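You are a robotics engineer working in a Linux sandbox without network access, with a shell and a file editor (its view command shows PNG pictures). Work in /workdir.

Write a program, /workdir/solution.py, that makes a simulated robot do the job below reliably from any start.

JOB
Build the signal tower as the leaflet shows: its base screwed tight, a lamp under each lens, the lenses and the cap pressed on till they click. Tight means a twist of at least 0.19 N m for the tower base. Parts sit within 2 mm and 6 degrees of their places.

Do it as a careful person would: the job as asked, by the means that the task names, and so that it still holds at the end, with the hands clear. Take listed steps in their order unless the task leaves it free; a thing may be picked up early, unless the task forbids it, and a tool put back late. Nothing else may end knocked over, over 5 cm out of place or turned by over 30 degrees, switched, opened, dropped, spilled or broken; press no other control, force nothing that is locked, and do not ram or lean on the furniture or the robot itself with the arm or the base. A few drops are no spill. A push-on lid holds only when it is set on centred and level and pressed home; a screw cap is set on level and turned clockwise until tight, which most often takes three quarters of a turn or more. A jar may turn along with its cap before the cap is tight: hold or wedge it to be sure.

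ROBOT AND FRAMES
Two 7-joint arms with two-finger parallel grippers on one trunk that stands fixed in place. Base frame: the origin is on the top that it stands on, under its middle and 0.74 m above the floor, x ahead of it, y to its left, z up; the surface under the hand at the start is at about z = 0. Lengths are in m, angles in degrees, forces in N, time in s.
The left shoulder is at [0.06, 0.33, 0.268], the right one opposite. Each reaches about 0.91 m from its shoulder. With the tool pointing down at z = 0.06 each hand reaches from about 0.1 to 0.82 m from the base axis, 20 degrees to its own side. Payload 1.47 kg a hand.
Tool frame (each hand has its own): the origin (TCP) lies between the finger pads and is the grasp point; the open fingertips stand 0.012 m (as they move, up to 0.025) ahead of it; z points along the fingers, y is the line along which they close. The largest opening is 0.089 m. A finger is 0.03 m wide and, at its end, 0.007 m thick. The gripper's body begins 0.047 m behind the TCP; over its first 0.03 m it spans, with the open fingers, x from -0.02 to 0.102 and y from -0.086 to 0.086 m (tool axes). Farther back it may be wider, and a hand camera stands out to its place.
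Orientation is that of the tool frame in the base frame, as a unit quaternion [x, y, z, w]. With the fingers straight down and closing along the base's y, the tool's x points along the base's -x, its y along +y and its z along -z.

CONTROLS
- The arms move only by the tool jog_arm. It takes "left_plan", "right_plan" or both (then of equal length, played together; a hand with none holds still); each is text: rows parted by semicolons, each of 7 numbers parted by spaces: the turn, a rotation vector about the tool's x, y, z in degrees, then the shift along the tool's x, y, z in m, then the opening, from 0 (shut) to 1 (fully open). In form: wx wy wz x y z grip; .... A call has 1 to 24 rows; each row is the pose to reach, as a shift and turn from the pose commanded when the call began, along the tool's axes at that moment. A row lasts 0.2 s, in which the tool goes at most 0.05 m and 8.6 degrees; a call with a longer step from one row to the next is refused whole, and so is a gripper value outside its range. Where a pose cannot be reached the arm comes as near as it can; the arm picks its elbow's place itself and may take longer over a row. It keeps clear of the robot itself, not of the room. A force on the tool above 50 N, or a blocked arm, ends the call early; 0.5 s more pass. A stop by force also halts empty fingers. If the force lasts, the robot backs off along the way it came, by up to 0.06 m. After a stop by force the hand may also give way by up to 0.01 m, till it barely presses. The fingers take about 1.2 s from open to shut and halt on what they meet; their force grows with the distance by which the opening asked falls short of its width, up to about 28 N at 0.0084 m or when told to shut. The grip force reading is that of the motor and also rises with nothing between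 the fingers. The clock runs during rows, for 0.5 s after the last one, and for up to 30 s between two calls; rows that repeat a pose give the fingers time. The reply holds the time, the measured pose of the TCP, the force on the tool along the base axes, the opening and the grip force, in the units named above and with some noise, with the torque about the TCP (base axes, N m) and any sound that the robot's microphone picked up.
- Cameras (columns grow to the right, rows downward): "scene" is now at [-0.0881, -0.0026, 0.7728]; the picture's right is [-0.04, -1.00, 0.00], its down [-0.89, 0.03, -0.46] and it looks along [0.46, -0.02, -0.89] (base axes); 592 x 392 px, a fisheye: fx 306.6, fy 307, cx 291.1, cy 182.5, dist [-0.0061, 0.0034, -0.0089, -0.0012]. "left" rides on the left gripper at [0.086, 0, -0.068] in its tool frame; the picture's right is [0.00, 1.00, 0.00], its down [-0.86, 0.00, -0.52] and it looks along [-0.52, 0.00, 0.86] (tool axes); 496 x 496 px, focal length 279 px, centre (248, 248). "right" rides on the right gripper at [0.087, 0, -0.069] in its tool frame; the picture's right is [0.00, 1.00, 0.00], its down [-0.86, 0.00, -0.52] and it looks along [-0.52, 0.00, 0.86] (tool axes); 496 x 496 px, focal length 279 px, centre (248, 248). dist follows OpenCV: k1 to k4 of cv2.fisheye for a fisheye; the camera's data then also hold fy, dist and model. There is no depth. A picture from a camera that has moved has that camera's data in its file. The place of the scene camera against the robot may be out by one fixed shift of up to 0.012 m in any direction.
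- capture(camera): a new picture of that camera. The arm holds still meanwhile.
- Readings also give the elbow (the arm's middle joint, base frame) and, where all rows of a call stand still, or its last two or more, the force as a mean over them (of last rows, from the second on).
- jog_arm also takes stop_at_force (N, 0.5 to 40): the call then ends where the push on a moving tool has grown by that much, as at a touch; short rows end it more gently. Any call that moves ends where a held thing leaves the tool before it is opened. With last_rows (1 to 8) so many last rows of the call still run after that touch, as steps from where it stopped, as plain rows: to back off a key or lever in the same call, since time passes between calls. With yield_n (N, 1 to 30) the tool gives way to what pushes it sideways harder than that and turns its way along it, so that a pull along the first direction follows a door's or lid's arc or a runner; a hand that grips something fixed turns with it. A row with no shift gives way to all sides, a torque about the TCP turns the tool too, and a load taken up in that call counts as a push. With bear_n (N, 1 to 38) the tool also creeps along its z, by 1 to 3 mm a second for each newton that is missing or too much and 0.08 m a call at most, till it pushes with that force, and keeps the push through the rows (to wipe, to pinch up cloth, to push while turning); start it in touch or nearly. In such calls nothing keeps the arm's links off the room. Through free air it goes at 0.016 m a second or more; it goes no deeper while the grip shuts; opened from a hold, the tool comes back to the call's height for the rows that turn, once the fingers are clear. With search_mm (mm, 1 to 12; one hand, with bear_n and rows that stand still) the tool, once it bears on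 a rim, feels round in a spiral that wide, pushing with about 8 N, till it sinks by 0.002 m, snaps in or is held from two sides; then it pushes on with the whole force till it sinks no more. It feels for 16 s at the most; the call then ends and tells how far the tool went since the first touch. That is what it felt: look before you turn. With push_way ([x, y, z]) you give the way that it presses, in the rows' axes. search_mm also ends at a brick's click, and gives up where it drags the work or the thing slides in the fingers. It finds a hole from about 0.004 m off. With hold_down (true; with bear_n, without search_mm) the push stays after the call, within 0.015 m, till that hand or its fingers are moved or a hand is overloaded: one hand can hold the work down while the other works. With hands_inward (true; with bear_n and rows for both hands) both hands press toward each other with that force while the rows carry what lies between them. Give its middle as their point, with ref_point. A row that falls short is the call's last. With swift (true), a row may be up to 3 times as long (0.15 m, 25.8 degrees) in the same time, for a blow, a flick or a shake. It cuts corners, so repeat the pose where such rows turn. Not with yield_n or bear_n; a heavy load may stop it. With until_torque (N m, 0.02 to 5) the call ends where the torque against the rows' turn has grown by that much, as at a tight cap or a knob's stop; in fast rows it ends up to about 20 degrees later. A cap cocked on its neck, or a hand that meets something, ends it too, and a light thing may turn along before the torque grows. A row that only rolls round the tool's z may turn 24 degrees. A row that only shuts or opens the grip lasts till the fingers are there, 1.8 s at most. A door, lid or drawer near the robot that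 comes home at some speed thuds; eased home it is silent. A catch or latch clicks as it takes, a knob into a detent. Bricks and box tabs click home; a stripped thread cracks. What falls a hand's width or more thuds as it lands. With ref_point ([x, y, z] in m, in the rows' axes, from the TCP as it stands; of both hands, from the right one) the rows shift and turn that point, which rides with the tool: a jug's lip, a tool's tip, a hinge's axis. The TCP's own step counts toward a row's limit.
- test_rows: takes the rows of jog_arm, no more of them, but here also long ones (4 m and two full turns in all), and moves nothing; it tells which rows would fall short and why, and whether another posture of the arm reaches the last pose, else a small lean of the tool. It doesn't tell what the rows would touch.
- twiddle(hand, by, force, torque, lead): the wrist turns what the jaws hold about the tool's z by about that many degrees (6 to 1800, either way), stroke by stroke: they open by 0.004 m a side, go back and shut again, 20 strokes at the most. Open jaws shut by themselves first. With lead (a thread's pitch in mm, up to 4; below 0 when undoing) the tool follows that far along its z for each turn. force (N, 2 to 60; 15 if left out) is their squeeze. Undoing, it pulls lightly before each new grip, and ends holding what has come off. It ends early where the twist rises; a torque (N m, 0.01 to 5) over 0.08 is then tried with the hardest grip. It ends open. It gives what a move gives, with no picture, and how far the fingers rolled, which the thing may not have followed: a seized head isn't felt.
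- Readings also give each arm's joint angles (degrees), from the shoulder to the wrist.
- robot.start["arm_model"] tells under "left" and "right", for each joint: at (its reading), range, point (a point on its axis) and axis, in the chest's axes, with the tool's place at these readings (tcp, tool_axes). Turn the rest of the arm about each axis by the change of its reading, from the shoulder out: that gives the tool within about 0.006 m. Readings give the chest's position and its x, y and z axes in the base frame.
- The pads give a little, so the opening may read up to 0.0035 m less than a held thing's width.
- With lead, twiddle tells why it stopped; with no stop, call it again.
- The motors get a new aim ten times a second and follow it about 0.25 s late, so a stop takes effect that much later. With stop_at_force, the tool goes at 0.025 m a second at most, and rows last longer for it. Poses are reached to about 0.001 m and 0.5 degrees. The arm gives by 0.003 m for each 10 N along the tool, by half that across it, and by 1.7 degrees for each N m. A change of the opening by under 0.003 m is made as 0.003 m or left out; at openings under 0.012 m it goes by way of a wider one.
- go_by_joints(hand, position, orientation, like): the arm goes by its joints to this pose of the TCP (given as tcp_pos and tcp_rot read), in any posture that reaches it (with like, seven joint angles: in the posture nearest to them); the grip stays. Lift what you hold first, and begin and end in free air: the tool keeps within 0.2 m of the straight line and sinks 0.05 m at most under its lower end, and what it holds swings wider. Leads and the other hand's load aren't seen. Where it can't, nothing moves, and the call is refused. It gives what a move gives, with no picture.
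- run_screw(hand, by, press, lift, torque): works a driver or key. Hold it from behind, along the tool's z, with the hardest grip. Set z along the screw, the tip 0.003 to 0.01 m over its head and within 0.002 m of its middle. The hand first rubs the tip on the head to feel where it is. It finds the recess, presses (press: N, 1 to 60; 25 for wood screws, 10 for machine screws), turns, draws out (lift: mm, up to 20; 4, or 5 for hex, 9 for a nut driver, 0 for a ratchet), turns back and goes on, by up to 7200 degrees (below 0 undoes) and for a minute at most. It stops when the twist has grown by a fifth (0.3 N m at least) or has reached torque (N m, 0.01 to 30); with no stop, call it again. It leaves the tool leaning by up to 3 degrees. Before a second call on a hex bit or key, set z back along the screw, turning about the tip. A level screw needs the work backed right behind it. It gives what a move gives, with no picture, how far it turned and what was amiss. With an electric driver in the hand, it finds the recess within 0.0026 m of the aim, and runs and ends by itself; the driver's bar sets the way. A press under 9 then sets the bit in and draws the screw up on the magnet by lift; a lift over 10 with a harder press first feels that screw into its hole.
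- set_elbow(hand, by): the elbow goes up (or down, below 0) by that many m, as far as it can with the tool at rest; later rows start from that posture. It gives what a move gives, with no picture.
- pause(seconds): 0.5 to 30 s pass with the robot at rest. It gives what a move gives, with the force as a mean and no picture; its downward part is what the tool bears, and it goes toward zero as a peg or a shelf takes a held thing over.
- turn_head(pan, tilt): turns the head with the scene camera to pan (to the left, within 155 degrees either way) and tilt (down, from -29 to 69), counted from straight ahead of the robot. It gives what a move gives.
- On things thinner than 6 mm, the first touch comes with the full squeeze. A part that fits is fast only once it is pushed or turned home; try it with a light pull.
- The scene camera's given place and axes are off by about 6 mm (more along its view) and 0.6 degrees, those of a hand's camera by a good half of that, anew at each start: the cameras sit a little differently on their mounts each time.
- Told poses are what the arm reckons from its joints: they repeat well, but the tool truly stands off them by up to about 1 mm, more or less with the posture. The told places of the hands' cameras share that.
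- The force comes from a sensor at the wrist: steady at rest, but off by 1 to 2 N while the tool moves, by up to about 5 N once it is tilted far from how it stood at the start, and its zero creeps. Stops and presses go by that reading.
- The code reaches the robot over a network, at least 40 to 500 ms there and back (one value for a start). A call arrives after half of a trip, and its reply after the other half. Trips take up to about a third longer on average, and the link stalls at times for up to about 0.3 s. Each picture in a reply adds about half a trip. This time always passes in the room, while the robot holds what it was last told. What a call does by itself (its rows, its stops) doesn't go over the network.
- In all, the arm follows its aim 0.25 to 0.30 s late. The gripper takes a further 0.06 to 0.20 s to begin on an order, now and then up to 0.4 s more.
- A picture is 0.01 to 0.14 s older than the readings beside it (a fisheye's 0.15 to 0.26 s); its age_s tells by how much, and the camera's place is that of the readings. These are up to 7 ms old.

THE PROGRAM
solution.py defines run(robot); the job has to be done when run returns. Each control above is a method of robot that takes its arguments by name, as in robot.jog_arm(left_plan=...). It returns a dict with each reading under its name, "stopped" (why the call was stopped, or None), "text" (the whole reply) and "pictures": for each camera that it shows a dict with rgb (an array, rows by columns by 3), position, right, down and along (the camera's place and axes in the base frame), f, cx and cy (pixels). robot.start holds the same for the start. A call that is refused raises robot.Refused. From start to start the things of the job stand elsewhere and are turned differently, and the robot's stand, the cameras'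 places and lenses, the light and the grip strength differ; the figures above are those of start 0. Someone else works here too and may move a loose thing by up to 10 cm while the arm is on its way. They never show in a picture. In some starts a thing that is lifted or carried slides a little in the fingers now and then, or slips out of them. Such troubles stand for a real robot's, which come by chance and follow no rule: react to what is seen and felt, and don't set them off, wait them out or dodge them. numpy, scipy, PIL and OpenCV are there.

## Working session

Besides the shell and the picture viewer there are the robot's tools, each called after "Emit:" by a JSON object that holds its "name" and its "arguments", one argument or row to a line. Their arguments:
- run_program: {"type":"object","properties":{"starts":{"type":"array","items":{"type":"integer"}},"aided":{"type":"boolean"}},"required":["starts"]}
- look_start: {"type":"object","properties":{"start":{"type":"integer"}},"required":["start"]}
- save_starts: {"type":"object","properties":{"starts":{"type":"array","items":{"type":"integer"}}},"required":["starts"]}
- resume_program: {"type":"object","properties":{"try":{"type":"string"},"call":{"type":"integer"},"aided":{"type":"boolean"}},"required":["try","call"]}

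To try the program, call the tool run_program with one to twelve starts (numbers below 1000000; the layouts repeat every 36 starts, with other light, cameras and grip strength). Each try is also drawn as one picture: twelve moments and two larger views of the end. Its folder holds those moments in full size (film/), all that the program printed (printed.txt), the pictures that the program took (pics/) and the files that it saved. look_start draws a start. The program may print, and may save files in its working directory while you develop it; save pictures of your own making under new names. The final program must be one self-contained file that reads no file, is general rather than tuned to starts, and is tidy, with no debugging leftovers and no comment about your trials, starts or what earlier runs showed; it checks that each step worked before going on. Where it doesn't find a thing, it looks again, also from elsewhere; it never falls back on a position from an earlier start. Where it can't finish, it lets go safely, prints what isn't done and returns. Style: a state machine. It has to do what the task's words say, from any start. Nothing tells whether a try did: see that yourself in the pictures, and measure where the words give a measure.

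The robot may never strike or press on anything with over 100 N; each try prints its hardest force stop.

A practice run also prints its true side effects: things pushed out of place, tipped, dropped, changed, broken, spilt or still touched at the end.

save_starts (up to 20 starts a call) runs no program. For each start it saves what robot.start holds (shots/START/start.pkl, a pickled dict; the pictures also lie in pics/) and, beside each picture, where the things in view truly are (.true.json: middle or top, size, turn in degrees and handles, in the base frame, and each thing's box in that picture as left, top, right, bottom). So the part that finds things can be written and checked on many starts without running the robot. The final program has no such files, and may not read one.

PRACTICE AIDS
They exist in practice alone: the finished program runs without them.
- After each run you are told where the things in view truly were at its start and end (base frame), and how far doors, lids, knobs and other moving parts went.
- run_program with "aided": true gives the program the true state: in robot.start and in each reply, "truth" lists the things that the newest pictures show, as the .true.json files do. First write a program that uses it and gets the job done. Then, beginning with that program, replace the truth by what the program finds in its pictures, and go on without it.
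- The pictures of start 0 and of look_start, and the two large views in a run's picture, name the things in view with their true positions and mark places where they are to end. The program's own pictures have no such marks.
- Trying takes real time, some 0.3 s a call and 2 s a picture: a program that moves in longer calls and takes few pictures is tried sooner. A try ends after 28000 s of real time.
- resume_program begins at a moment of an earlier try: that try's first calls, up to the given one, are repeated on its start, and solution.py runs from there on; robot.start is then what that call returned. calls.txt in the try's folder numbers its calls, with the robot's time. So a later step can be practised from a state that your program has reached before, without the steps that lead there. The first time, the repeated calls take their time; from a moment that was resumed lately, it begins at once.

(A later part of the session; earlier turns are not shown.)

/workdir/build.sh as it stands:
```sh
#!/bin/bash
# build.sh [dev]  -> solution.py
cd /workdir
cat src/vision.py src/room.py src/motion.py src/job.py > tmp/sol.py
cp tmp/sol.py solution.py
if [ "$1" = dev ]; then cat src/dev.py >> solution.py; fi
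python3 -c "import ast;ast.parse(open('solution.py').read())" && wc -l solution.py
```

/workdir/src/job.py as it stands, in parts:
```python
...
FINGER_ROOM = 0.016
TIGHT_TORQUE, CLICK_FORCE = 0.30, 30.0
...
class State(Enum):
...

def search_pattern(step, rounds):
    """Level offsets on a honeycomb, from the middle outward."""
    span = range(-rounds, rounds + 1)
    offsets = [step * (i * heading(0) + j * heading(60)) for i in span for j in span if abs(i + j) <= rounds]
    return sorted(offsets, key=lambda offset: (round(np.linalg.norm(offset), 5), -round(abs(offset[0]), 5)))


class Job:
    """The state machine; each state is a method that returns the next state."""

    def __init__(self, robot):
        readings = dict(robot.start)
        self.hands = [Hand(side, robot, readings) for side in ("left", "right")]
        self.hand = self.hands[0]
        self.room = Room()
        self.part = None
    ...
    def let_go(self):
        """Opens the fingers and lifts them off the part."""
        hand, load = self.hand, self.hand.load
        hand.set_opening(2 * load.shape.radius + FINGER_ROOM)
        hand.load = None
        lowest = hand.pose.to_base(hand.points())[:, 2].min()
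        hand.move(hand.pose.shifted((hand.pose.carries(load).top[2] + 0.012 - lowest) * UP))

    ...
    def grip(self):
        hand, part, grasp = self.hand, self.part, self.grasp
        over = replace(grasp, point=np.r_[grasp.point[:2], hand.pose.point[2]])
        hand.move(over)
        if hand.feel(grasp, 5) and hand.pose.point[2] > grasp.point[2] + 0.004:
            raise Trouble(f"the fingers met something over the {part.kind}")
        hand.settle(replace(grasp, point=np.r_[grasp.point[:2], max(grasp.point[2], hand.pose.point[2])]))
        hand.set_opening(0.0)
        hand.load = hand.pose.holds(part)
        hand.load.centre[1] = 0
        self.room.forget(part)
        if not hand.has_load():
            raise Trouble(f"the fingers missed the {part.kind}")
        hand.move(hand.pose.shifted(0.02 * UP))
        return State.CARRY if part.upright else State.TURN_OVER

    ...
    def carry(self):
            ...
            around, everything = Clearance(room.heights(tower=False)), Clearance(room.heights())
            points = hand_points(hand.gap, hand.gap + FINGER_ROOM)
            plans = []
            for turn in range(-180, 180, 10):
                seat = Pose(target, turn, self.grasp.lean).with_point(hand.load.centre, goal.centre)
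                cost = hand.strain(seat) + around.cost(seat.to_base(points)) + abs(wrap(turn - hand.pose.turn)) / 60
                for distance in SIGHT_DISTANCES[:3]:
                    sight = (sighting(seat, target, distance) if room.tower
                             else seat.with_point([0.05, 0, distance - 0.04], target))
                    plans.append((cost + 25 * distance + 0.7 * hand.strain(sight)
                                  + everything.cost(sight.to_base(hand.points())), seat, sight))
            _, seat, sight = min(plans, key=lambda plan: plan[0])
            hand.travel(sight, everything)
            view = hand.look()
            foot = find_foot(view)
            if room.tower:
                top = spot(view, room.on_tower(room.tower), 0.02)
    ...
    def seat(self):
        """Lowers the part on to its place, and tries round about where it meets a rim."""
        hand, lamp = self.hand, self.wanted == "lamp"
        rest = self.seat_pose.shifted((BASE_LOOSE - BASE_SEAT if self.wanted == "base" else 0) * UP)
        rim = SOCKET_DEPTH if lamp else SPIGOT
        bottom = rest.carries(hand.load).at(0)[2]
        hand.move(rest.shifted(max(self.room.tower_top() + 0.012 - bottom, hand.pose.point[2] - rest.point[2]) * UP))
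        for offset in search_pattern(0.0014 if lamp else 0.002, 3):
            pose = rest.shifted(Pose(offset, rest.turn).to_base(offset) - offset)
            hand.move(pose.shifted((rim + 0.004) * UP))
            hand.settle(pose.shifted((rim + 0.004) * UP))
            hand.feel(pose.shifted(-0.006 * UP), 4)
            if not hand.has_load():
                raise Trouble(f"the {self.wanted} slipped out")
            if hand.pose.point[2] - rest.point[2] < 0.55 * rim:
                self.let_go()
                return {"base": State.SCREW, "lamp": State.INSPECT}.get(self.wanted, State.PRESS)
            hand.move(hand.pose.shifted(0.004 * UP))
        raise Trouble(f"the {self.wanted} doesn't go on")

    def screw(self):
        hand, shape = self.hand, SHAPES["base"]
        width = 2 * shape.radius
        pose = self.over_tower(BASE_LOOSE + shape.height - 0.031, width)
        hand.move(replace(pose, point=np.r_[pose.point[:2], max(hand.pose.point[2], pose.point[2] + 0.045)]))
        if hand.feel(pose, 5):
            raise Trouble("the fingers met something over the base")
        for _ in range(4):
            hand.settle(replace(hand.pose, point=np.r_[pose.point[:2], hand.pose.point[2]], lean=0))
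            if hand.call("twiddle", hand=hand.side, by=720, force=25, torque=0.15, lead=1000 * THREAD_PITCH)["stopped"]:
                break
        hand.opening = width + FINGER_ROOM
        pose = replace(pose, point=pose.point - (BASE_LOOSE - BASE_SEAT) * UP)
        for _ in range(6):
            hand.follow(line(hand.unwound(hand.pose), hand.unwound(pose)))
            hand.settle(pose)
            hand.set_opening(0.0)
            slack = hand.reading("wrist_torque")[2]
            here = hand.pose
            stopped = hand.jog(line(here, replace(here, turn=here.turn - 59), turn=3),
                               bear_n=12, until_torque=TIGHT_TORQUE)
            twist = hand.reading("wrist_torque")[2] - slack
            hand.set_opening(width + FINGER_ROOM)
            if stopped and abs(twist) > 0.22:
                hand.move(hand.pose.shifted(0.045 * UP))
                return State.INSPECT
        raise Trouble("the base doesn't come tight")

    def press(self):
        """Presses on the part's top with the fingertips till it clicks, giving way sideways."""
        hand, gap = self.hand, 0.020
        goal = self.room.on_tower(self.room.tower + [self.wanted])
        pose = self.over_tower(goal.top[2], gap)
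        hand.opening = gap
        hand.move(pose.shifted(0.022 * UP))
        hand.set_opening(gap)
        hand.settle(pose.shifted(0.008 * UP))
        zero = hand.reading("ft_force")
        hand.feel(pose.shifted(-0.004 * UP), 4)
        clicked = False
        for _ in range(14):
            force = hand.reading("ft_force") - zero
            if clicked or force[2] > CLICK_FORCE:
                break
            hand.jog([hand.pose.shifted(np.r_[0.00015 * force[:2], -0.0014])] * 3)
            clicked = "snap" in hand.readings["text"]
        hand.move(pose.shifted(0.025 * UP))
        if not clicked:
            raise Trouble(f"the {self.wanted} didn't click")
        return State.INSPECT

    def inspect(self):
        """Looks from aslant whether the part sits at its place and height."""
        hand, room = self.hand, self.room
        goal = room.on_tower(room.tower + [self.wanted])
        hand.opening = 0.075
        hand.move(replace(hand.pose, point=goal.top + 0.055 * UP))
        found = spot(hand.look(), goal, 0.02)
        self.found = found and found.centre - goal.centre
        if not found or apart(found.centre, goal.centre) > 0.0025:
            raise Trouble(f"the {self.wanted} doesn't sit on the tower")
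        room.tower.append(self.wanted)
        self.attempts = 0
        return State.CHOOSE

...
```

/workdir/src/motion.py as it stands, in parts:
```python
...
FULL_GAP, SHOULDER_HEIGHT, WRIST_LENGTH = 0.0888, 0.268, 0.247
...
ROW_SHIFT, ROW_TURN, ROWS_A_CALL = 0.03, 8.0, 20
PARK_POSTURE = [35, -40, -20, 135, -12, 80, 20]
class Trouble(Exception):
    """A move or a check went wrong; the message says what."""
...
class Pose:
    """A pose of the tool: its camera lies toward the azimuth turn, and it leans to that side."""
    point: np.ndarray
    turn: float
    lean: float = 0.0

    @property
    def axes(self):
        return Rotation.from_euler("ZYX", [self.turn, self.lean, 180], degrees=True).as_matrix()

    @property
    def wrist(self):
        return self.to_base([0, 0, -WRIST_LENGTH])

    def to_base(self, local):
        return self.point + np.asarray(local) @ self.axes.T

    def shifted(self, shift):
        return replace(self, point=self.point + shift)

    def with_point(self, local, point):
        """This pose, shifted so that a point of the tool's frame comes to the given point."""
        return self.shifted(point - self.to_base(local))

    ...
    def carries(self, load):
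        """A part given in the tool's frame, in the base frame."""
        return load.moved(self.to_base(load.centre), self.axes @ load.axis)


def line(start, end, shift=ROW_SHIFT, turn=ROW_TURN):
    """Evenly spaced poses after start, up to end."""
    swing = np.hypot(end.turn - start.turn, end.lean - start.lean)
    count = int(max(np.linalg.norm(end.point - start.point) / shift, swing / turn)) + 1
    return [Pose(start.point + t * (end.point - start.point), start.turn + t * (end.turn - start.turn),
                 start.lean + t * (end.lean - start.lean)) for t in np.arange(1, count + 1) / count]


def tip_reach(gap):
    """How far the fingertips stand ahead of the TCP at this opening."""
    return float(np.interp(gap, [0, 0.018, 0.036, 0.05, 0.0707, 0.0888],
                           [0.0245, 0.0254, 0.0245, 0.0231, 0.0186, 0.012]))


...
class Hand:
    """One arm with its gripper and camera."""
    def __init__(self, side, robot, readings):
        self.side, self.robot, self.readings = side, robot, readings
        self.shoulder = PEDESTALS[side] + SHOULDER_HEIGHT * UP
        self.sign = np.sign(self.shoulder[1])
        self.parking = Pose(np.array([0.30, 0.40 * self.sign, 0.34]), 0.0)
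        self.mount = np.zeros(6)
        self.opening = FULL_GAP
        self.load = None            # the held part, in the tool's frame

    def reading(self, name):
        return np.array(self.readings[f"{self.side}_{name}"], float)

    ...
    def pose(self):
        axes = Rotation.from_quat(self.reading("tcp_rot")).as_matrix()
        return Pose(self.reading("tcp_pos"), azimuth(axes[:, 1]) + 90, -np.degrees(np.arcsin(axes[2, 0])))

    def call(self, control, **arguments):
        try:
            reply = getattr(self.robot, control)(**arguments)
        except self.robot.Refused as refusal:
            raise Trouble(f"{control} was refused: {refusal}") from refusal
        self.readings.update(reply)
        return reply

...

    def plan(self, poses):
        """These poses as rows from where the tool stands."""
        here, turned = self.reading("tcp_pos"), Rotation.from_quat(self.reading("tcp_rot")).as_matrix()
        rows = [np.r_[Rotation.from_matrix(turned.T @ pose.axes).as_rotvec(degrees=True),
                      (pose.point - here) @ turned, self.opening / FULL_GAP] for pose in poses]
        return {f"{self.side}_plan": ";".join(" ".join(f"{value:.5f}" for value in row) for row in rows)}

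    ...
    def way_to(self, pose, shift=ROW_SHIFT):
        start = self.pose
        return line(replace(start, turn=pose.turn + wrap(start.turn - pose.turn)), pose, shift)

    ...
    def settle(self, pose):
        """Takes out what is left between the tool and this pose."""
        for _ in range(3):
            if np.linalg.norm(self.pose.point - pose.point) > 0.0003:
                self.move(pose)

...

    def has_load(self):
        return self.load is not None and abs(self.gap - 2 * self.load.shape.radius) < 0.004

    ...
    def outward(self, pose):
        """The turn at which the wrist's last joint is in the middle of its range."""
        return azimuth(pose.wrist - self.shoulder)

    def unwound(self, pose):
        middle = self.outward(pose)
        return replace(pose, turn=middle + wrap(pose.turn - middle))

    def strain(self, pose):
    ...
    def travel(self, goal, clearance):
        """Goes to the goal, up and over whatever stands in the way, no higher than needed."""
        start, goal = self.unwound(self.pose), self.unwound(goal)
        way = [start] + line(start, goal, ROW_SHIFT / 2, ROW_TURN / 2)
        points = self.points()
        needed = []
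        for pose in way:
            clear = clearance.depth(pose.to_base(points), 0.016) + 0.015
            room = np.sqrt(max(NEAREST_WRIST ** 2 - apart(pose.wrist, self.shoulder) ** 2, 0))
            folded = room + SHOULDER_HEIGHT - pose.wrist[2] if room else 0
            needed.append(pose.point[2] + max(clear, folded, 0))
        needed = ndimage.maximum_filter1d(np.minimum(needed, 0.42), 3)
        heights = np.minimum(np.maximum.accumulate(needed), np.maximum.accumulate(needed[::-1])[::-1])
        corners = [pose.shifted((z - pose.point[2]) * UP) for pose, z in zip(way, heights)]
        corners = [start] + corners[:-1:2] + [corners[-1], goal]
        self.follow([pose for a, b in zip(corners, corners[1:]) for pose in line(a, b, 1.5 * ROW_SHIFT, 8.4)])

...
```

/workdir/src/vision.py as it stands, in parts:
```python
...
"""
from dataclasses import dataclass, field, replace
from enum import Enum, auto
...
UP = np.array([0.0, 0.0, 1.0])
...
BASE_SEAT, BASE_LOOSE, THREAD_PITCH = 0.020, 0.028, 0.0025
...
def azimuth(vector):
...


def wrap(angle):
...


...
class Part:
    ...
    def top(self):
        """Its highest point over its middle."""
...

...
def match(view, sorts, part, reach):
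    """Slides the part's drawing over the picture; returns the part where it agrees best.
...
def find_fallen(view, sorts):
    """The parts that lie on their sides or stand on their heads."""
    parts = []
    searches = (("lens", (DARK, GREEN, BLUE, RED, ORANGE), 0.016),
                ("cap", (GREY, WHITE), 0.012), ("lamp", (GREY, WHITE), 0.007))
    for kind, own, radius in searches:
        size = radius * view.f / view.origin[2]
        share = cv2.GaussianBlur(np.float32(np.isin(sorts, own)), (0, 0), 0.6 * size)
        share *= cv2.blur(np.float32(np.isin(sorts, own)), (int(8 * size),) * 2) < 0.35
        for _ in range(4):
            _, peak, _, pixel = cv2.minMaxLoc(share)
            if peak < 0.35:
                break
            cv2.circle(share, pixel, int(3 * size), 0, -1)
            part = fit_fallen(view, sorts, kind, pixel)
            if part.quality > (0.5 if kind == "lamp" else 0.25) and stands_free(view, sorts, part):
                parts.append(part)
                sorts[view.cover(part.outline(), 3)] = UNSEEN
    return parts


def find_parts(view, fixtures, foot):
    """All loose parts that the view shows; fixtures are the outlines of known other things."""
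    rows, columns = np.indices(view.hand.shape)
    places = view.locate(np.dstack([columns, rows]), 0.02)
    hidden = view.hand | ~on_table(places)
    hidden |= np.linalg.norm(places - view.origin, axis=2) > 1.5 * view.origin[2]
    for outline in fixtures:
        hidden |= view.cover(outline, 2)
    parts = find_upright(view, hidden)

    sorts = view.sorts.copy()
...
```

View /workdir/tmp/a.png

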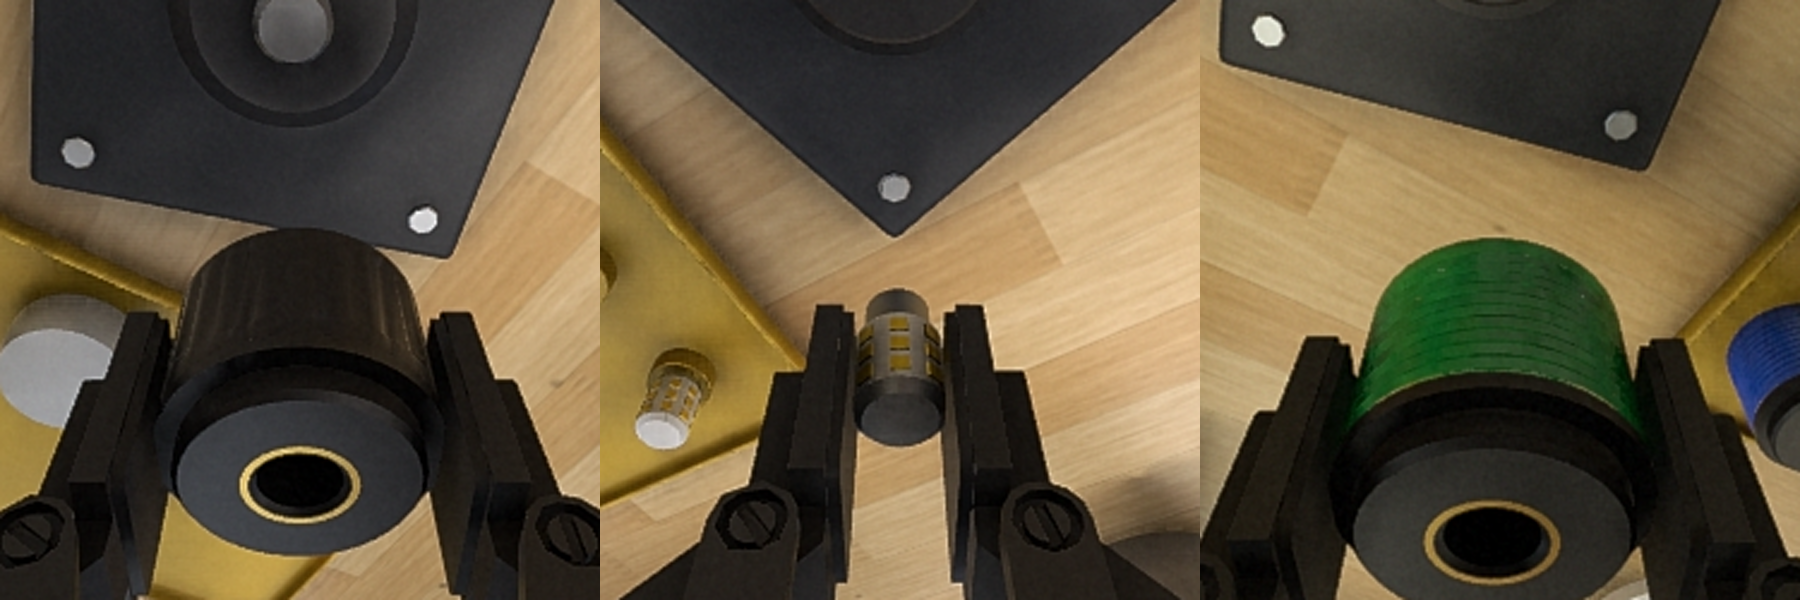

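```bash
cd /workdir
python3 - <<'EOF'
import re
s=open('src/motion.py').read()
s=s.replace('''    lean: float = 0.0

    @property
    def axes(self):
        return Rotation.from_euler("ZYX", [self.turn, self.lean, 180], degrees=True).as_matrix()
''','''    lean: float = 0.0
    roll: float = 0.0

    @property
    def axes(self):
        return Rotation.from_euler("ZYX", [self.turn, self.lean, self.roll + 180], degrees=True).as_matrix()
''')
s=s.replace('''    def with_point(self, local, point):''','''    def toward(self, other, share):
        return Pose(*(a + share * (b - a) for a, b in zip(astuple(self), astuple(other))))

    def wound_like(self, turn):
        """The same pose, with its turn counted within half a turn of this one."""
        return replace(self, turn=turn + wrap(self.turn - turn))

    def with_point(self, local, point):''')
a=s.index('def line(start'); b=s.index('def tip_reach')
s=s[:a]+'''def line(start, end, shift=ROW_SHIFT, turn=ROW_TURN):
    """Evenly spaced poses after start, up to end."""
    swing = np.linalg.norm(np.subtract(astuple(end)[1:], astuple(start)[1:]))
    count = int(max(np.linalg.norm(end.point - start.point) / shift, swing / turn)) + 1
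    return [start.toward(end, share) for share in np.arange(1, count + 1) / count]


'''+s[b:]
s=s.replace('''        self.load = None            # the held part, in the tool's frame
''','''        self.load = None            # the held part, in the tool's frame
        self.aim = self.pose        # the commanded pose, from which rows count
''')
s=s.replace('''        axes = Rotation.from_quat(self.reading("tcp_rot")).as_matrix()
        return Pose(self.reading("tcp_pos"), azimuth(axes[:, 1]) + 90, -np.degrees(np.arcsin(axes[2, 0])))
''','''        turn, lean, roll = Rotation.from_quat(self.reading("tcp_rot")).as_euler("ZYX", degrees=True)
        return Pose(self.reading("tcp_pos"), turn, lean, wrap(roll - 180))
''')
a=s.index('    def plan(self, poses)'); b=s.index('    def has_load')
s=s[:a]+'''    def drive(self, control, **arguments):
        """Runs a control that picks its own way."""
        stopped = self.call(control, hand=self.side, **arguments)["stopped"]
        self.aim = self.pose
        return stopped

    def jog(self, poses, **options):
        """Goes through these poses; returns why it was stopped, or None."""
        for first in range(0, len(poses), ROWS_A_CALL):
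            part, axes = poses[first:first + ROWS_A_CALL], self.aim.axes
            rows = [np.r_[Rotation.from_matrix(axes.T @ pose.axes).as_rotvec(degrees=True),
                          (pose.point - self.aim.point) @ axes, self.opening / FULL_GAP] for pose in part]
            plan = ";".join(" ".join(f"{value:.6f}" for value in row) for row in rows)
            stopped = self.call("jog_arm", **{f"{self.side}_plan": plan}, **options)["stopped"]
            self.aim = self.pose if stopped else part[-1]
            if stopped:
                return stopped
        return None

    def way_to(self, pose, shift=ROW_SHIFT):
        return line(self.aim.wound_like(pose.turn), pose, shift)

    def follow(self, poses):
        """Goes through these poses in free air and checks that it has arrived."""
        goal = poses[-1]
        for _ in range(3):
            stopped = self.jog(poses + [goal] * 2)
            if stopped:
                raise Trouble(f"the {self.side} arm was stopped: {stopped}")
            here = self.pose.wound_like(goal.turn)
            if max(np.linalg.norm(here.point - goal.point), np.linalg.norm(here.wrist - goal.wrist) / 2) < 0.0018:
                self.aim = goal.toward(here, 0.25)
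                return
            self.aim = here
            poses = self.way_to(goal)
        raise Trouble(f"the {self.side} arm fell short")

    def move(self, pose):
        self.follow(self.way_to(pose))

    def rise(self, height):
        self.move(self.aim.shifted(height * UP))

    def feel(self, pose, force):
        """Goes gently down to the pose; tells whether it met something on the way."""
        if not self.jog(self.way_to(pose, 0.004) + [pose], stop_at_force=force):
            return False
        self.aim = replace(pose, point=np.r_[pose.point[:2], self.pose.point[2]])
        return True

    def set_opening(self, opening):
        self.opening = opening
        self.jog([self.aim])

'''+s[b:]
s=s.replace('''    def unwound(self, pose):
        middle = self.outward(pose)
        return replace(pose, turn=middle + wrap(pose.turn - middle))
''','''    def unwound(self, pose):
        return pose.wound_like(self.outward(pose))
''')
s=s.replace("start, goal = self.unwound(self.pose), self.unwound(goal)","start, goal = self.unwound(self.aim), self.unwound(goal)")
a=s.index('        start = self.pose\n        self.jog(self.way_to(replace(start')
s=s[:a]+'''        x, y, _ = self.aim.point
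        self.jog(self.way_to(replace(self.aim, point=np.array([min(x, 0.38), y, 0.36]))))
        self.drive("go_by_joints", position=self.parking.point.tolist(), like=PARK_POSTURE,
                   orientation=Rotation.from_matrix(self.parking.axes).as_quat().tolist())
'''
open('src/motion.py','w').write(s)
s=open('src/vision.py').read()
s=s.replace("from dataclasses import dataclass","from dataclasses import astuple, dataclass")
open('src/vision.py','w').write(s)

s=open('src/job.py').read()
a=s.index('def search_pattern'); b=s.index('class Job')
s=s[:a]+'''class Guess:
    """Where round its measured place a hole may lie, given the spots that were tried in vain."""

    def __init__(self, play):
        span = np.arange(-0.005, 0.0051, 0.0002)
        self.offsets = np.dstack(np.meshgrid(span, span, [0.0]))
        self.play = play
        distance = np.linalg.norm(self.offsets, axis=2)
        self.odds = np.exp(-0.5 * (distance / 0.0008) ** 2) + 0.03 * np.exp(-0.5 * (distance / 0.002) ** 2)

    def best(self):
        odds = ndimage.gaussian_filter(self.odds, 0.5 * self.play / 0.0002, mode="constant")
        return self.offsets[np.unravel_index(odds.argmax(), odds.shape)]

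    def rule_out(self, offset):
        distance = np.linalg.norm(self.offsets[..., :2] - offset[:2], axis=2)
        self.odds *= 1 - 0.97 * np.exp(-(distance / self.play) ** 6)


'''+s[b:]
s=s.replace("hand.move(hand.pose.shifted((hand.pose.carries(load).top[2] + 0.012 - lowest) * UP))","hand.rise(hand.pose.carries(load).top[2] + 0.012 - lowest)")
s=s.replace('''        over = replace(grasp, point=np.r_[grasp.point[:2], hand.pose.point[2]])
        hand.move(over)
''','''        hand.move(replace(grasp, point=np.r_[grasp.point[:2], hand.aim.point[2]]))
''')
s=s.replace('''        hand.settle(replace(grasp, point=np.r_[grasp.point[:2], max(grasp.point[2], hand.pose.point[2])]))
''','')
s=s.replace("hand.move(hand.pose.shifted(0.02 * UP))","hand.rise(0.02)")
a=s.index("        for offset in search_pattern("); b=s.index("    def screw")
s=s[:a]+'''        guess = Guess(0.0009 if lamp else 0.0014)
        for _ in range(16):
            pose = rest.shifted(guess.best())
            hand.move(pose.shifted((rim + 0.005) * UP))
            hand.feel(pose.shifted(-0.006 * UP), 4)
            if not hand.has_load():
                raise Trouble(f"the {self.wanted} slipped out")
            offset = hand.pose.point - rest.point
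            if offset[2] < 0.55 * rim:
                self.let_go()
                return {"base": State.SCREW, "lamp": State.INSPECT}.get(self.wanted, State.PRESS)
            guess.rule_out(offset)
            hand.rise(rim + 0.005 - offset[2])
        raise Trouble(f"the {self.wanted} doesn't go on")

'''+s[b:]
a=s.index("        for _ in range(4):\n            hand.settle"); b=s.index("    def press")
s=s[:a]+'''        for _ in range(4):
            hand.move(replace(pose, point=np.r_[pose.point[:2], hand.pose.point[2]]))
            if hand.drive("twiddle", by=720, force=25, torque=0.15, lead=1000 * THREAD_PITCH):
                break
            hand.opening = width + FINGER_ROOM
        hand.opening = width + FINGER_ROOM
        pose = hand.unwound(pose.shifted((BASE_SEAT - BASE_LOOSE) * UP))
        for _ in range(6):
            hand.follow(line(hand.unwound(hand.aim), pose))
            hand.set_opening(0.0)
            slack = hand.reading("wrist_torque")[2]
            stopped = hand.jog(line(pose, replace(pose, turn=pose.turn - 59), turn=3),
                               bear_n=12, until_torque=TIGHT_TORQUE)
            hand.aim = hand.pose
            twist = hand.reading("wrist_torque")[2] - slack
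            hand.set_opening(width + FINGER_ROOM)
            if stopped and abs(twist) > 0.22:
                hand.rise(0.045)
                return State.INSPECT
        raise Trouble("the base doesn't come tight")

'''+s[b:]
s=s.replace("hand.settle(pose.shifted(0.008 * UP))","hand.move(pose.shifted(0.008 * UP))")
s=s.replace("hand.jog([hand.pose.shifted(np.r_[0.00015 * force[:2], -0.0014])] * 3)","hand.jog([hand.aim.shifted(np.r_[0.00015 * force[:2], -0.0014])] * 3)")
s=s.replace('''        hand.move(pose.shifted(0.025 * UP))
        if not clicked''','''        hand.rise(0.03)
        if not clicked''')
s=s.replace("hand.move(replace(hand.pose, point=goal.top + 0.055 * UP))","hand.move(Pose(goal.top + 0.055 * UP, hand.aim.turn))")
s=s.replace("else seat.with_point([0.05, 0, distance - 0.04], target))","else seat.with_point([0.06, 0, distance - 0.01], target))")
open('src/job.py','w').write(s)
EOF
python3 -c "
import numpy as np
span = np.arange(-0.005, 0.0051, 0.0002)
print(np.dstack(np.meshgrid(span, span, [0.0])).shape)"
sed -i 's/self.offsets = np.dstack(np.meshgrid(span, span, \[0.0\]))/self.offsets = np.dstack(np.meshgrid(span, span, [0.0]))/' src/job.py; ./build.sh dev
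```

```text
(51, 51, 3)
1538 solution.py
```

Emit:
{"name": "run_program", "arguments": {
  "starts": [0],
  "aided": true
}}

```text
start 0: the program ran to its end; ended at 688 s after 317 calls; force stops 0; side effects: st red is still touched; picture: runs/017_start0/film.png
truly, at the start (base frame, m): weighted tower foot middle [0.337, -0.044, 0.017], turned -162.0 degrees; plug-in lamp middle [0.237, 0.108, 0.02], turned -90.0 degrees; plug-in lamp middle [0.279, 0.094, 0.02], turned -110.0 degrees; plug-in lamp middle [0.421, 0.224, 0.02], turned 151.0 degrees; plug-in lamp middle [0.293, 0.216, 0.02], turned 57.0 degrees; tower base middle [0.233, 0.191, 0.024], turned -155.0 degrees; green lens middle [0.414, -0.286, 0.022], turned 57.0 degrees; blue lens middle [0.25, -0.229, 0.026], turned 90.0 degrees; orange lens middle [0.321, -0.251, 0.026], turned 10.0 degrees; red lens middle [0.25, -0.311, 0.026], turned 90.0 degrees; tower cap middle [0.344, 0.105, 0.016], turned -103.0 degrees; signal tower leaflet middle [0.564, -0.045, 0.133], turned -90.0 degrees; box of wood screws middle [0.733, 0.076, 0.17], turned -91.0 degrees; lamp tray middle [0.321, 0.15, 0.007], turned -90.0 degrees; lens tray middle [0.291, -0.27, 0.006], turned -90.0 degrees; box of terminals middle [0.748, -0.219, 0.215], turned -90.0 degrees
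truly, at the end (base frame, m): weighted tower foot middle [0.336, -0.043, 0.017], turned -162.0 degrees; plug-in lamp middle [0.334, -0.045, 0.182], turned 106.0 degrees; tower base middle [0.336, -0.043, 0.04], turned 171.0 degrees; green lens middle [0.336, -0.044, 0.078], turned 121.0 degrees; blue lens middle [0.335, -0.044, 0.116], turned 172.0 degrees; orange lens middle [0.334, -0.045, 0.154], turned 24.0 degrees; red lens middle [0.333, -0.045, 0.194], turned 96.0 degrees; tower cap middle [0.344, 0.105, 0.016], turned -103.0 degrees; signal tower leaflet middle [0.564, -0.045, 0.133], turned -90.0 degrees; lamp tray middle [0.321, 0.15, 0.007], turned -90.0 degrees; orange work t-shirt middle [0.273, 0.469, 0.04], its own corners (two of the hem, then the upper outer ends) [[0.151, 0.472, 0.002], [0.282, 0.481, 0.002], [0.175, 0.356, 0.009], [0.187, 0.533, 0.001]], the middle of its top edge [0.388, 0.443, 0.005], 14% lying open; lens tray middle [0.291, -0.27, 0.006], turned -90.0 degrees; box of wood screws middle [0.733, 0.076, 0.17], turned -91.0 degrees
#317 SEAT 8: the red doesn't go on
Not done: red, cap (the red doesn't go on).
calls 317 time 688.0
```

```bash
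cd /workdir && cat > tmp/lg.sh <<'EOF'
#!/bin/bash
# lg.sh run from to : compact log between calls
awk -v a=$2 -v b=$3 '{ if (match($0,/#[0-9]+/)) n=substr($0,RSTART+1,RLENGTH-1)+0; if (n>=a && n<=b) print }' /workdir/runs/$1/log.txt | sed -e "s/\[\"stopped in row \([0-9]*\) ([a-z]* hand): the force on the tool changed by as much as was asked[^\"]*\"/[stop\1/" -e "s/{'stop_at_force': /{/" -e 's/  */ /g' | cut -c1-${4:-200}
EOF
chmod +x tmp/lg.sh; tmp/lg.sh 017_start0 48 300 | grep -v "^ #.* jog . r[0-9]* p.*g[0-9.]* *\(\[[-0-9, ]*\]\)\? *$" 
```

```text
 #48 look left foot[337, -44, 17]y-162 HELD true-believed [-0.3 -0.2 -1.6] tilt 0
 axis [336.1 -44.7 0. ]
== SEAT base #48
 #51 t119 jog l r6 {4} p[336.1 -44.5 66. ] y-30 l-0 F[-0.4 0. -0.4] Tz0.01 g49.3 [stop5]
== SCREW base #53
 #55 t127 jog l r13 {5} p[335.8 -44.4 60.2] y-30 l0 F[ 0. -0.2 0. ] Tz0.00 g65.9 [62, 15, -8, 129, 4, 36, 21] 
 #57 t174 twi l r1 {'by': 720, 'force': 25, 'torque': 0.15, 'lead': 2.5} p[336.5 -43.6 56.1] y150 l-0 F[-0.1 -0.2 0. ] Tz0.00 g73.3 [6, 22, 47, 128, -26, 39, -138] ['fingers rolled: 720.0', 'strokes: 
 #58 t178 jog l r20 p[336.6 -44.1 57. ] y82 l-0 F[ 0. -0.1 -0.1] Tz0.00 g65.9 [-19, 93, 97, 122, -89, 97, -176] ['left hand out of reach, approached as far as the arm can: row 10 (row 10: joint 7 at i
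 #59 t179 jog l r5 p[336.3 -44.1 56.8] y82 l-0 F[ 0. 0. -0.1] Tz-0.01 g65.9 ['left hand out of reach, approached as far as the arm can: row 1 (row 1: joint 7 at its end (1 is at the shoulder); short b
 #60 t226 twi l r1 {'by': 720, 'force': 25, 'torque': 0.15, 'lead': 2.5} p[336.7 -43.8 54.2] y-82 l1 F[-0.2 -0.4 0.1] Tz-0.01 g73.6 [-11, 39, 68, 125, -48, 51, 5] ['fingers rolled: 342.0', 'strokes: 5
 #63 t233 jog l r20 {'bear_n': 12, 'until_torque': 0.3} p[336.9 -43.8 52.2] y-36 l0 F[0.2 0.3 1. ] Tz-0.29 g49.9 [-6, 31, 60, 127, -41, 44, 46] ['stopped in row 3 (left hand): the torque grew by the a
== INSPECT base #65
 #67 look left foot[336, -43, 17]y-162 base[336, -43, 40]
 off [ 0.3 -0. 0. ]
== CHOOSE lamp #67
== APPROACH lamp #67
 #69 look left foot[336, -43, 17]y-162 base[336, -43, 40]
 #71 look left foot[336, -43, 17]y-162 base[336, -43, 40]
 part lamp [279.6 92.8 20. ] [0. 0. 1.] -> GRIP
== GRIP lamp #71
 #73 t251 jog l r8 {5} p[279.7 93.3 45.6] y-10 l-0 F[ 0.2 -0.4 0.3] Tz0.00 g34.4 [-62, 17, 103, 157, -34, 31, 62] 
== CARRY lamp #75
 #77 look left foot[336, -43, 17]y-162 HELD true-believed [-0.9 0.4 -0.4] tilt 1 base[336, -43, 40]
 axis [336.4 -44.5 0. ]
== SEAT lamp #77
 #80 t263 jog l r7 {4} p[337.1 -44.3 98.8] y-30 l0 F[-0.3 0.1 0. ] Tz-0.03 g17.6 [-9, 23, 65, 126, -28, 47, 44] [stop4]
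 #83 t267 jog l r7 {4} p[335.9 -44.4 99.7] y-30 l0 F[ 0.1 -0.3 -0.1] Tz-0.01 g17.6 [-9, 22, 65, 127, -28, 47, 44] [stop4]
 #86 t272 jog l r7 {4} p[337.1 -45.1 99.5] y-30 l0 F[-0.3 0. 0.2] Tz-0.02 g17.6 [-8, 22, 64, 126, -28, 47, 44] [stop4]
 #89 t277 jog l r7 {4} p[335.8 -46.3 101. ] y-30 l0 F[-0.1 -0.1 0.8] Tz-0.01 g17.6 [-8, 22, 64, 126, -28, 47, 44] [stop4]
 #92 t282 jog l r7 {4} p[336.8 -43.1 91. ] y-30 l-1 F[-0.1 -0.1 1. ] Tz-0.01 g17.6 [-8, 22, 63, 128, -29, 45, 44] [stop7]
== INSPECT lamp #94
 #96 look left foot[336, -43, 17]y-162 lamp[336, -43, 66] base[336, -43, 40]
 off [-0.3 -0.3 0. ]
== CHOOSE green #96
== APPROACH green #96
 #101 look right foot[336, -43, 17]y-162 lamp[336, -43, 66] base[336, -43, 40]
 #103 look right foot[336, -43, 17]y-162 lamp[336, -43, 66] base[336, -43, 40]
 part green [ 414.8 -285.4 21.6] [0. 0. 1.] -> GRIP
== GRIP green #103
 #105 t308 jog r r11 {5} p[ 414.7 -285.4 37.2] y-30 l-0 F[-0.3 -0.3 0.4] Tz0.01 g65.9 [6, 2, 2, 152, 0, 26, 37] 
== CARRY green #107
 #109 look right foot[336, -43, 17]y-162 lamp[336, -43, 66] base[336, -43, 40] HELD true-believed [-0.4 -0.3 -0.6] tilt 0
 axis [336.8 -43.1 0. ]
== SEAT green #109
 #112 t322 jog r r6 {4} p[337.2 -43.1 92.9] y30 l0 F[-1.1 -0.3 1.1] Tz0.02 g49.9 [stop5]
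== PRESS green #114
 #118 t331 jog r r4 {4} p[337.1 -42.7 124.6] y30 l-0 F[-0.6 -0.2 1.1] Tz0.02 g19.5 [stop4]
 #126 t343 jog r r3 p[337.1 -42.9 123.5] y30 l-0 F[-4. -2.9 20.1] Tz0.00 g20.0 ['heard: snap']
== INSPECT green #127
 #129 look right foot[336, -43, 17]y-162 lamp[336, -43, 66] base[336, -43, 40] green[336, -43, 76]
 off [0.2 0. 0. ]
== CHOOSE lamp #129
== APPROACH lamp #129
 #132 look left foot[336, -43, 17]y-162 lamp[336, -43, 66] base[336, -43, 40] green[336, -43, 76]
 #134 look left foot[336, -43, 17]y-162 lamp[336, -43, 66] base[336, -43, 40] green[336, -43, 76]
 part lamp [236.9 106.7 19.7] [0. 0. 1.] -> GRIP
== GRIP lamp #134
 #136 t365 jog l r8 {5} p[236.5 107.3 45.6] y-50 l-0 F[ 0. -0.5 0.1] Tz-0.01 g33.6 [-84, 18, 129, 165, -29, 29, 22] 
== CARRY lamp #138
 #140 look left foot[336, -43, 17]y-162 HELD true-believed [-0.8 -0.2 -0. ] tilt 2 lamp[336, -43, 66] base[336, -43, 40] green[336, -43, 76]
 axis [336.4 -44.7 0. ]
== SEAT lamp #140
 #143 t378 jog l r7 {4} p[336.3 -44.1 129.6] y-50 l0 F[-0.4 -0.2 0.1] Tz0.00 g17.6 [-75, -11, 127, 126, 12, 48, -5] [stop6]
== INSPECT lamp #145
 #147 look left foot[336, -43, 17]y-162 lamp[336, -43, 104] lamp[336, -43, 66] base[336, -43, 40] green[336, -43, 76]
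 off [-0.5 -0.1 0. ]
== CHOOSE blue #147
== APPROACH blue #147
 #150 look right foot[336, -43, 17]y-162 lamp[336, -43, 104] lamp[336, -43, 66] base[336, -43, 40] green[336, -43, 76]
 #152 look right foot[336, -43, 17]y-162 lamp[336, -43, 104] lamp[336, -43, 66] base[336, -43, 40] green[336, -43, 76]
 part blue [ 250.7 -228.5 26. ] [0. 0. 1.] -> GRIP
== GRIP blue #152
 #154 t401 jog r r11 {5} p[ 250.4 -228.6 41. ] y-50 l-0 F[-0.1 0. 0.4] Tz0.02 g66.4 [8, -30, 30, 178, 29, 32, 60] 
== CARRY blue #156
 #158 look right foot[336, -43, 17]y-162 lamp[336, -43, 104] lamp[336, -43, 66] base[336, -43, 40] green[336, -43, 76] HELD true-believed [-0.1 0.3 -0. ] tilt 0
 axis [336.6 -43.1 0. ]
== SEAT blue #158
 #161 t415 jog r r6 {4} p[336.9 -43. 128.5] y30 l0 F[-0.9 -0.9 1.3] Tz0.01 g49.6 [stop6]
== PRESS blue #163
 #167 t424 jog r r5 {4} p[336.4 -43.3 163. ] y30 l0 F[-0.4 -0.3 1.2] Tz0.03 g19.5 [stop4]
 #175 t436 jog r r3 p[336.3 -42.9 161.4] y30 l-0 F[-3.7 -3. 20.1] Tz0.01 g20.0 ['heard: snap']
== INSPECT blue #176
 #178 look right foot[336, -43, 17]y-162 lamp[336, -43, 104] lamp[336, -43, 66] base[336, -43, 40] green[336, -43, 76] blue[336, -43, 114]
 off [0.2 0.2 0. ]
== CHOOSE lamp #178
== APPROACH lamp #178
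 #181 look left foot[336, -43, 17]y-162 lamp[336, -43, 104] lamp[336, -43, 66] base[336, -43, 40] green[336, -43, 76] blue[336, -43, 114]
 #183 look left foot[336, -43, 17]y-162 lamp[336, -43, 104] lamp[336, -43, 66] base[336, -43, 40] green[336, -43, 76] blue[336, -43, 114]
 part lamp [292.4 215.4 18.3] [0. 0. 1.] -> GRIP
== GRIP lamp #183
 #185 t458 jog l r9 {5} p[292.2 216.2 43.7] y-60 l-0 F[-0.2 -0.4 -0.2] Tz-0.01 g34.4 [-124, 21, 143, 170, -26, 29, -16] 
== CARRY lamp #187
 #189 look left foot[336, -43, 17]y-162 lamp[336, -43, 104] lamp[336, -43, 66] HELD true-believed [-1. 0.2 -1.7] tilt 0 base[336, -43, 40] green[336, -43, 76] blue[336, -43, 114]
 axis [336.3 -44.8 0. ]
== SEAT lamp #189
 #192 t471 jog l r7 {4} p[336.5 -44.4 173.8] y-60 l0 F[-0.2 0. 0.3] Tz-0.02 g17.9 [-92, -4, 145, 123, 2, 54, -8] [stop4]
 #195 t476 jog l r7 {4} p[336. -44. 165.9] y-60 l0 F[0.2 0.1 0.9] Tz-0.01 g17.9 [-91, -4, 144, 124, 3, 53, -8] [stop7]
== INSPECT lamp #197
 #199 look left foot[336, -43, 17]y-162 lamp[336, -43, 104] lamp[336, -43, 66] lamp[336, -43, 142] base[336, -43, 40] green[336, -43, 76] blue[336, -43, 114]
 off [-0.6 0.2 0. ]
== CHOOSE orange #199
== APPROACH orange #199
 #202 look right foot[336, -43, 17]y-162 lamp[336, -43, 104] lamp[336, -43, 66] lamp[336, -43, 142] base[336, -43, 40] green[336, -43, 76] blue[336, -43, 114]
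 #204 look right foot[336, -43, 17]y-162 lamp[336, -43, 104] lamp[336, -43, 66] lamp[336, -43, 142] base[336, -43, 40] green[336, -43, 76] blue[336, -43, 114]
 part orange [ 321.8 -250.9 25.7] [0. 0. 1.] -> GRIP
== GRIP orange #204
 #206 t500 jog r r11 {5} p[ 322. -250.8 40.5] y20 l0 F[ 0. -0.3 0.5] Tz0.02 g66.4 [15, -13, 2, 168, 1, 25, -4] 
== CARRY orange #208
 #210 look right foot[336, -43, 17]y-162 lamp[336, -43, 104] lamp[336, -43, 66] lamp[336, -43, 142] base[336, -43, 40] green[336, -43, 76] blue[336, -43, 114] HELD true-believed [-0.5 -0.2 -0.3] tilt 
 axis [336.9 -43.4 0. ]
== SEAT orange #210
 #213 t513 jog r r6 {4} p[337.6 -42.5 168.3] y30 l-0 F[-0.6 -0.6 1.3] Tz0.03 g49.3 [stop5]
== PRESS orange #215
 #219 t522 jog r r5 {4} p[336.4 -43.2 201.1] y30 l-0 F[-0.4 -0.3 1.2] Tz0.02 g20.3 [stop4]
 #227 t534 jog r r3 p[336.4 -43.1 199.9] y30 l-0 F[-3.2 -2.7 18.9] Tz0.01 g20.8 ['heard: snap']
== INSPECT orange #228
 #230 look right foot[336, -43, 17]y-162 lamp[336, -43, 104] lamp[336, -43, 66] lamp[336, -43, 142] base[336, -43, 40] green[336, -43, 76] blue[336, -43, 114] orange[336, -43, 152]
 off [-0.1 0.5 0. ]
== CHOOSE lamp #230
== APPROACH lamp #230
 #233 look left foot[336, -43, 17]y-162 lamp[336, -43, 104] lamp[336, -43, 66] lamp[336, -43, 142] base[336, -43, 40] green[336, -43, 76] blue[336, -43, 114] orange[336, -43, 152]
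 #235 look left foot[336, -43, 17]y-162 lamp[336, -43, 104] lamp[336, -43, 66] lamp[336, -43, 142] base[336, -43, 40] green[336, -43, 76] blue[336, -43, 114] orange[336, -43, 152]
 part lamp [420.8 222.9 20.1] [0. 0. 1.] -> GRIP
== GRIP lamp #235
 #237 t556 jog l r8 {5} p[420.9 223.5 46. ] y20 l-0 F[-0.1 -0.3 0.2] Tz-0.01 g33.6 [-109, -6, 127, 148, 9, 28, 30] 
== CARRY lamp #239
 #241 look left foot[336, -43, 17]y-162 lamp[336, -43, 104] lamp[336, -43, 66] HELD true-believed [ 0.8 -0.2 0. ] tilt 0 lamp[336, -43, 142] base[336, -43, 40] green[336, -43, 76] blue[336, -43, 114] 
 axis [336.4 -44.5 0. ]
== SEAT lamp #241
 #244 t569 jog l r7 {4} p[337.1 -44.6 214.8] y-30 l-0 F[-0.4 0. 0.4] Tz-0.01 g17.6 [-86, 0, 140, 119, 0, 61, 24] ['heard: pop', "stopped in row 4 (left hand): the force on the tool changed by as much 
 #245 t570 jog l r3 p[337. -44.3 220.8] y-30 l-0 F[-0.2 -0.2 0. ] Tz-0.01 g17.6 ['heard: snap']
 #247 t573 jog l r7 {4} p[336.1 -44.6 214.3] y-30 l-0 F[-0.2 0.3 0.4] Tz0.00 g17.6 [-85, 0, 139, 119, 0, 61, 24] ['heard: pop', "stopped in row 4 (left hand): the force on the tool changed by as much 
 #248 t575 jog l r3 p[336. -44.2 221. ] y-30 l-0 F[-0.2 -0.1 -0.2] Tz-0.01 g17.6 ['heard: snap']
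 #250 t578 jog l r7 {4} p[336.8 -45.5 215.3] y-30 l-0 F[-0.4 0. 0.1] Tz0.00 g17.6 [-85, 0, 138, 119, 0, 61, 24] ['heard: pop', "stopped in row 4 (left hand): the force on the tool changed by as much a
 #251 t580 jog l r3 p[336.5 -45.1 221.3] y-30 l-0 F[-0.3 -0.3 -0.3] Tz0.00 g17.6 ['heard: snap']
 #253 t583 jog l r7 {4} p[336.8 -43.7 206.1] y-30 l-0 F[-0.3 -0.2 0.7] Tz-0.01 g17.6 [-84, -1, 137, 120, 0, 59, 23] ['heard: pop', "stopped in row 7 (left hand): the force on the tool changed by as mu
== INSPECT lamp #255
 #257 look left foot[336, -43, 17]y-162 lamp[336, -43, 104] lamp[336, -43, 66] lamp[336, -43, 180] lamp[336, -43, 142] base[336, -43, 40] green[336, -43, 76] blue[336, -43, 114] orange[336, -43, 152]
 off [-0.1 -0.6 0. ]
== CHOOSE red #257
== APPROACH red #257
 #260 look right foot[336, -43, 17]y-162 lamp[336, -43, 104] lamp[336, -43, 66] lamp[336, -43, 180] lamp[336, -43, 142] base[336, -43, 40] green[336, -43, 76] blue[336, -43, 114] orange[336, -43, 152]
 #262 look right foot[336, -43, 17]y-162 lamp[336, -43, 104] lamp[336, -43, 66] lamp[336, -43, 180] lamp[336, -43, 142] base[336, -43, 40] green[336, -43, 76] blue[336, -43, 114] orange[336, -43, 152]
 part red [ 251.1 -310.6 26.1] [0. 0. 1.] -> GRIP
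== GRIP red #262
 #264 t607 jog r r12 {5} p[ 252.7 -310.4 40.6] y10 l10 F[-0.3 0. 0.2] Tz0.03 g66.4 [10, -25, -5, 175, -5, 40, 0] 
== CARRY red #266
 #268 look right foot[336, -43, 17]y-162 lamp[336, -43, 104] lamp[336, -43, 66] lamp[336, -43, 180] lamp[336, -43, 142] base[336, -43, 40] green[336, -43, 76] blue[336, -43, 114] orange[336, -43, 152]
 axis [337.3 -43.4 0. ]
== SEAT red #268
 #271 t620 jog r r6 {4} p[339.4 -42.3 213. ] y20 l10 F[-0.4 -0.3 0.7] Tz0.03 g49.3 [stop3]
 #274 t625 jog r r6 {4} p[339.2 -43.8 213.5] y20 l10 F[-0.4 0.4 1.1] Tz0.02 g49.3 [stop3]
 #277 t629 jog r r6 {4} p[338.5 -42.8 212.9] y20 l10 F[0.3 0. 1.5] Tz0.02 g49.3 [stop3]
 #280 t634 jog r r6 {4} p[338.6 -41.8 215.3] y20 l10 F[-0.2 -0.3 -0.3] Tz0.03 g49.3 [stop2]
 #283 t638 jog r r6 {4} p[339.6 -42.7 213.3] y20 l10 F[-0.9 0.2 1. ] Tz0.02 g49.3 [stop3]
 #286 t642 jog r r6 {4} p[337.4 -43. 214.2] y20 l10 F[0.2 0.3 1.1] Tz0.03 g49.3 [stop3]
 #289 t647 jog r r6 {4} p[340.3 -42.7 214.7] y20 l10 F[-0.7 0. 0.6] Tz0.02 g49.3 [stop3]
 #292 t651 jog r r6 {4} p[338. -44.8 214.9] y20 l10 F[-0.2 0.1 1.5] Tz0.03 g49.3 [stop3]
 #295 t656 jog r r6 {4} p[339.9 -40.6 214.5] y20 l10 F[-0.4 -0.4 1.4] Tz0.04 g49.3 [stop3]
 #298 t660 jog r r6 {4} p[340.1 -44. 214.6] y20 l10 F[-0.6 0.4 1.2] Tz0.03 g49.3 [stop3]
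```

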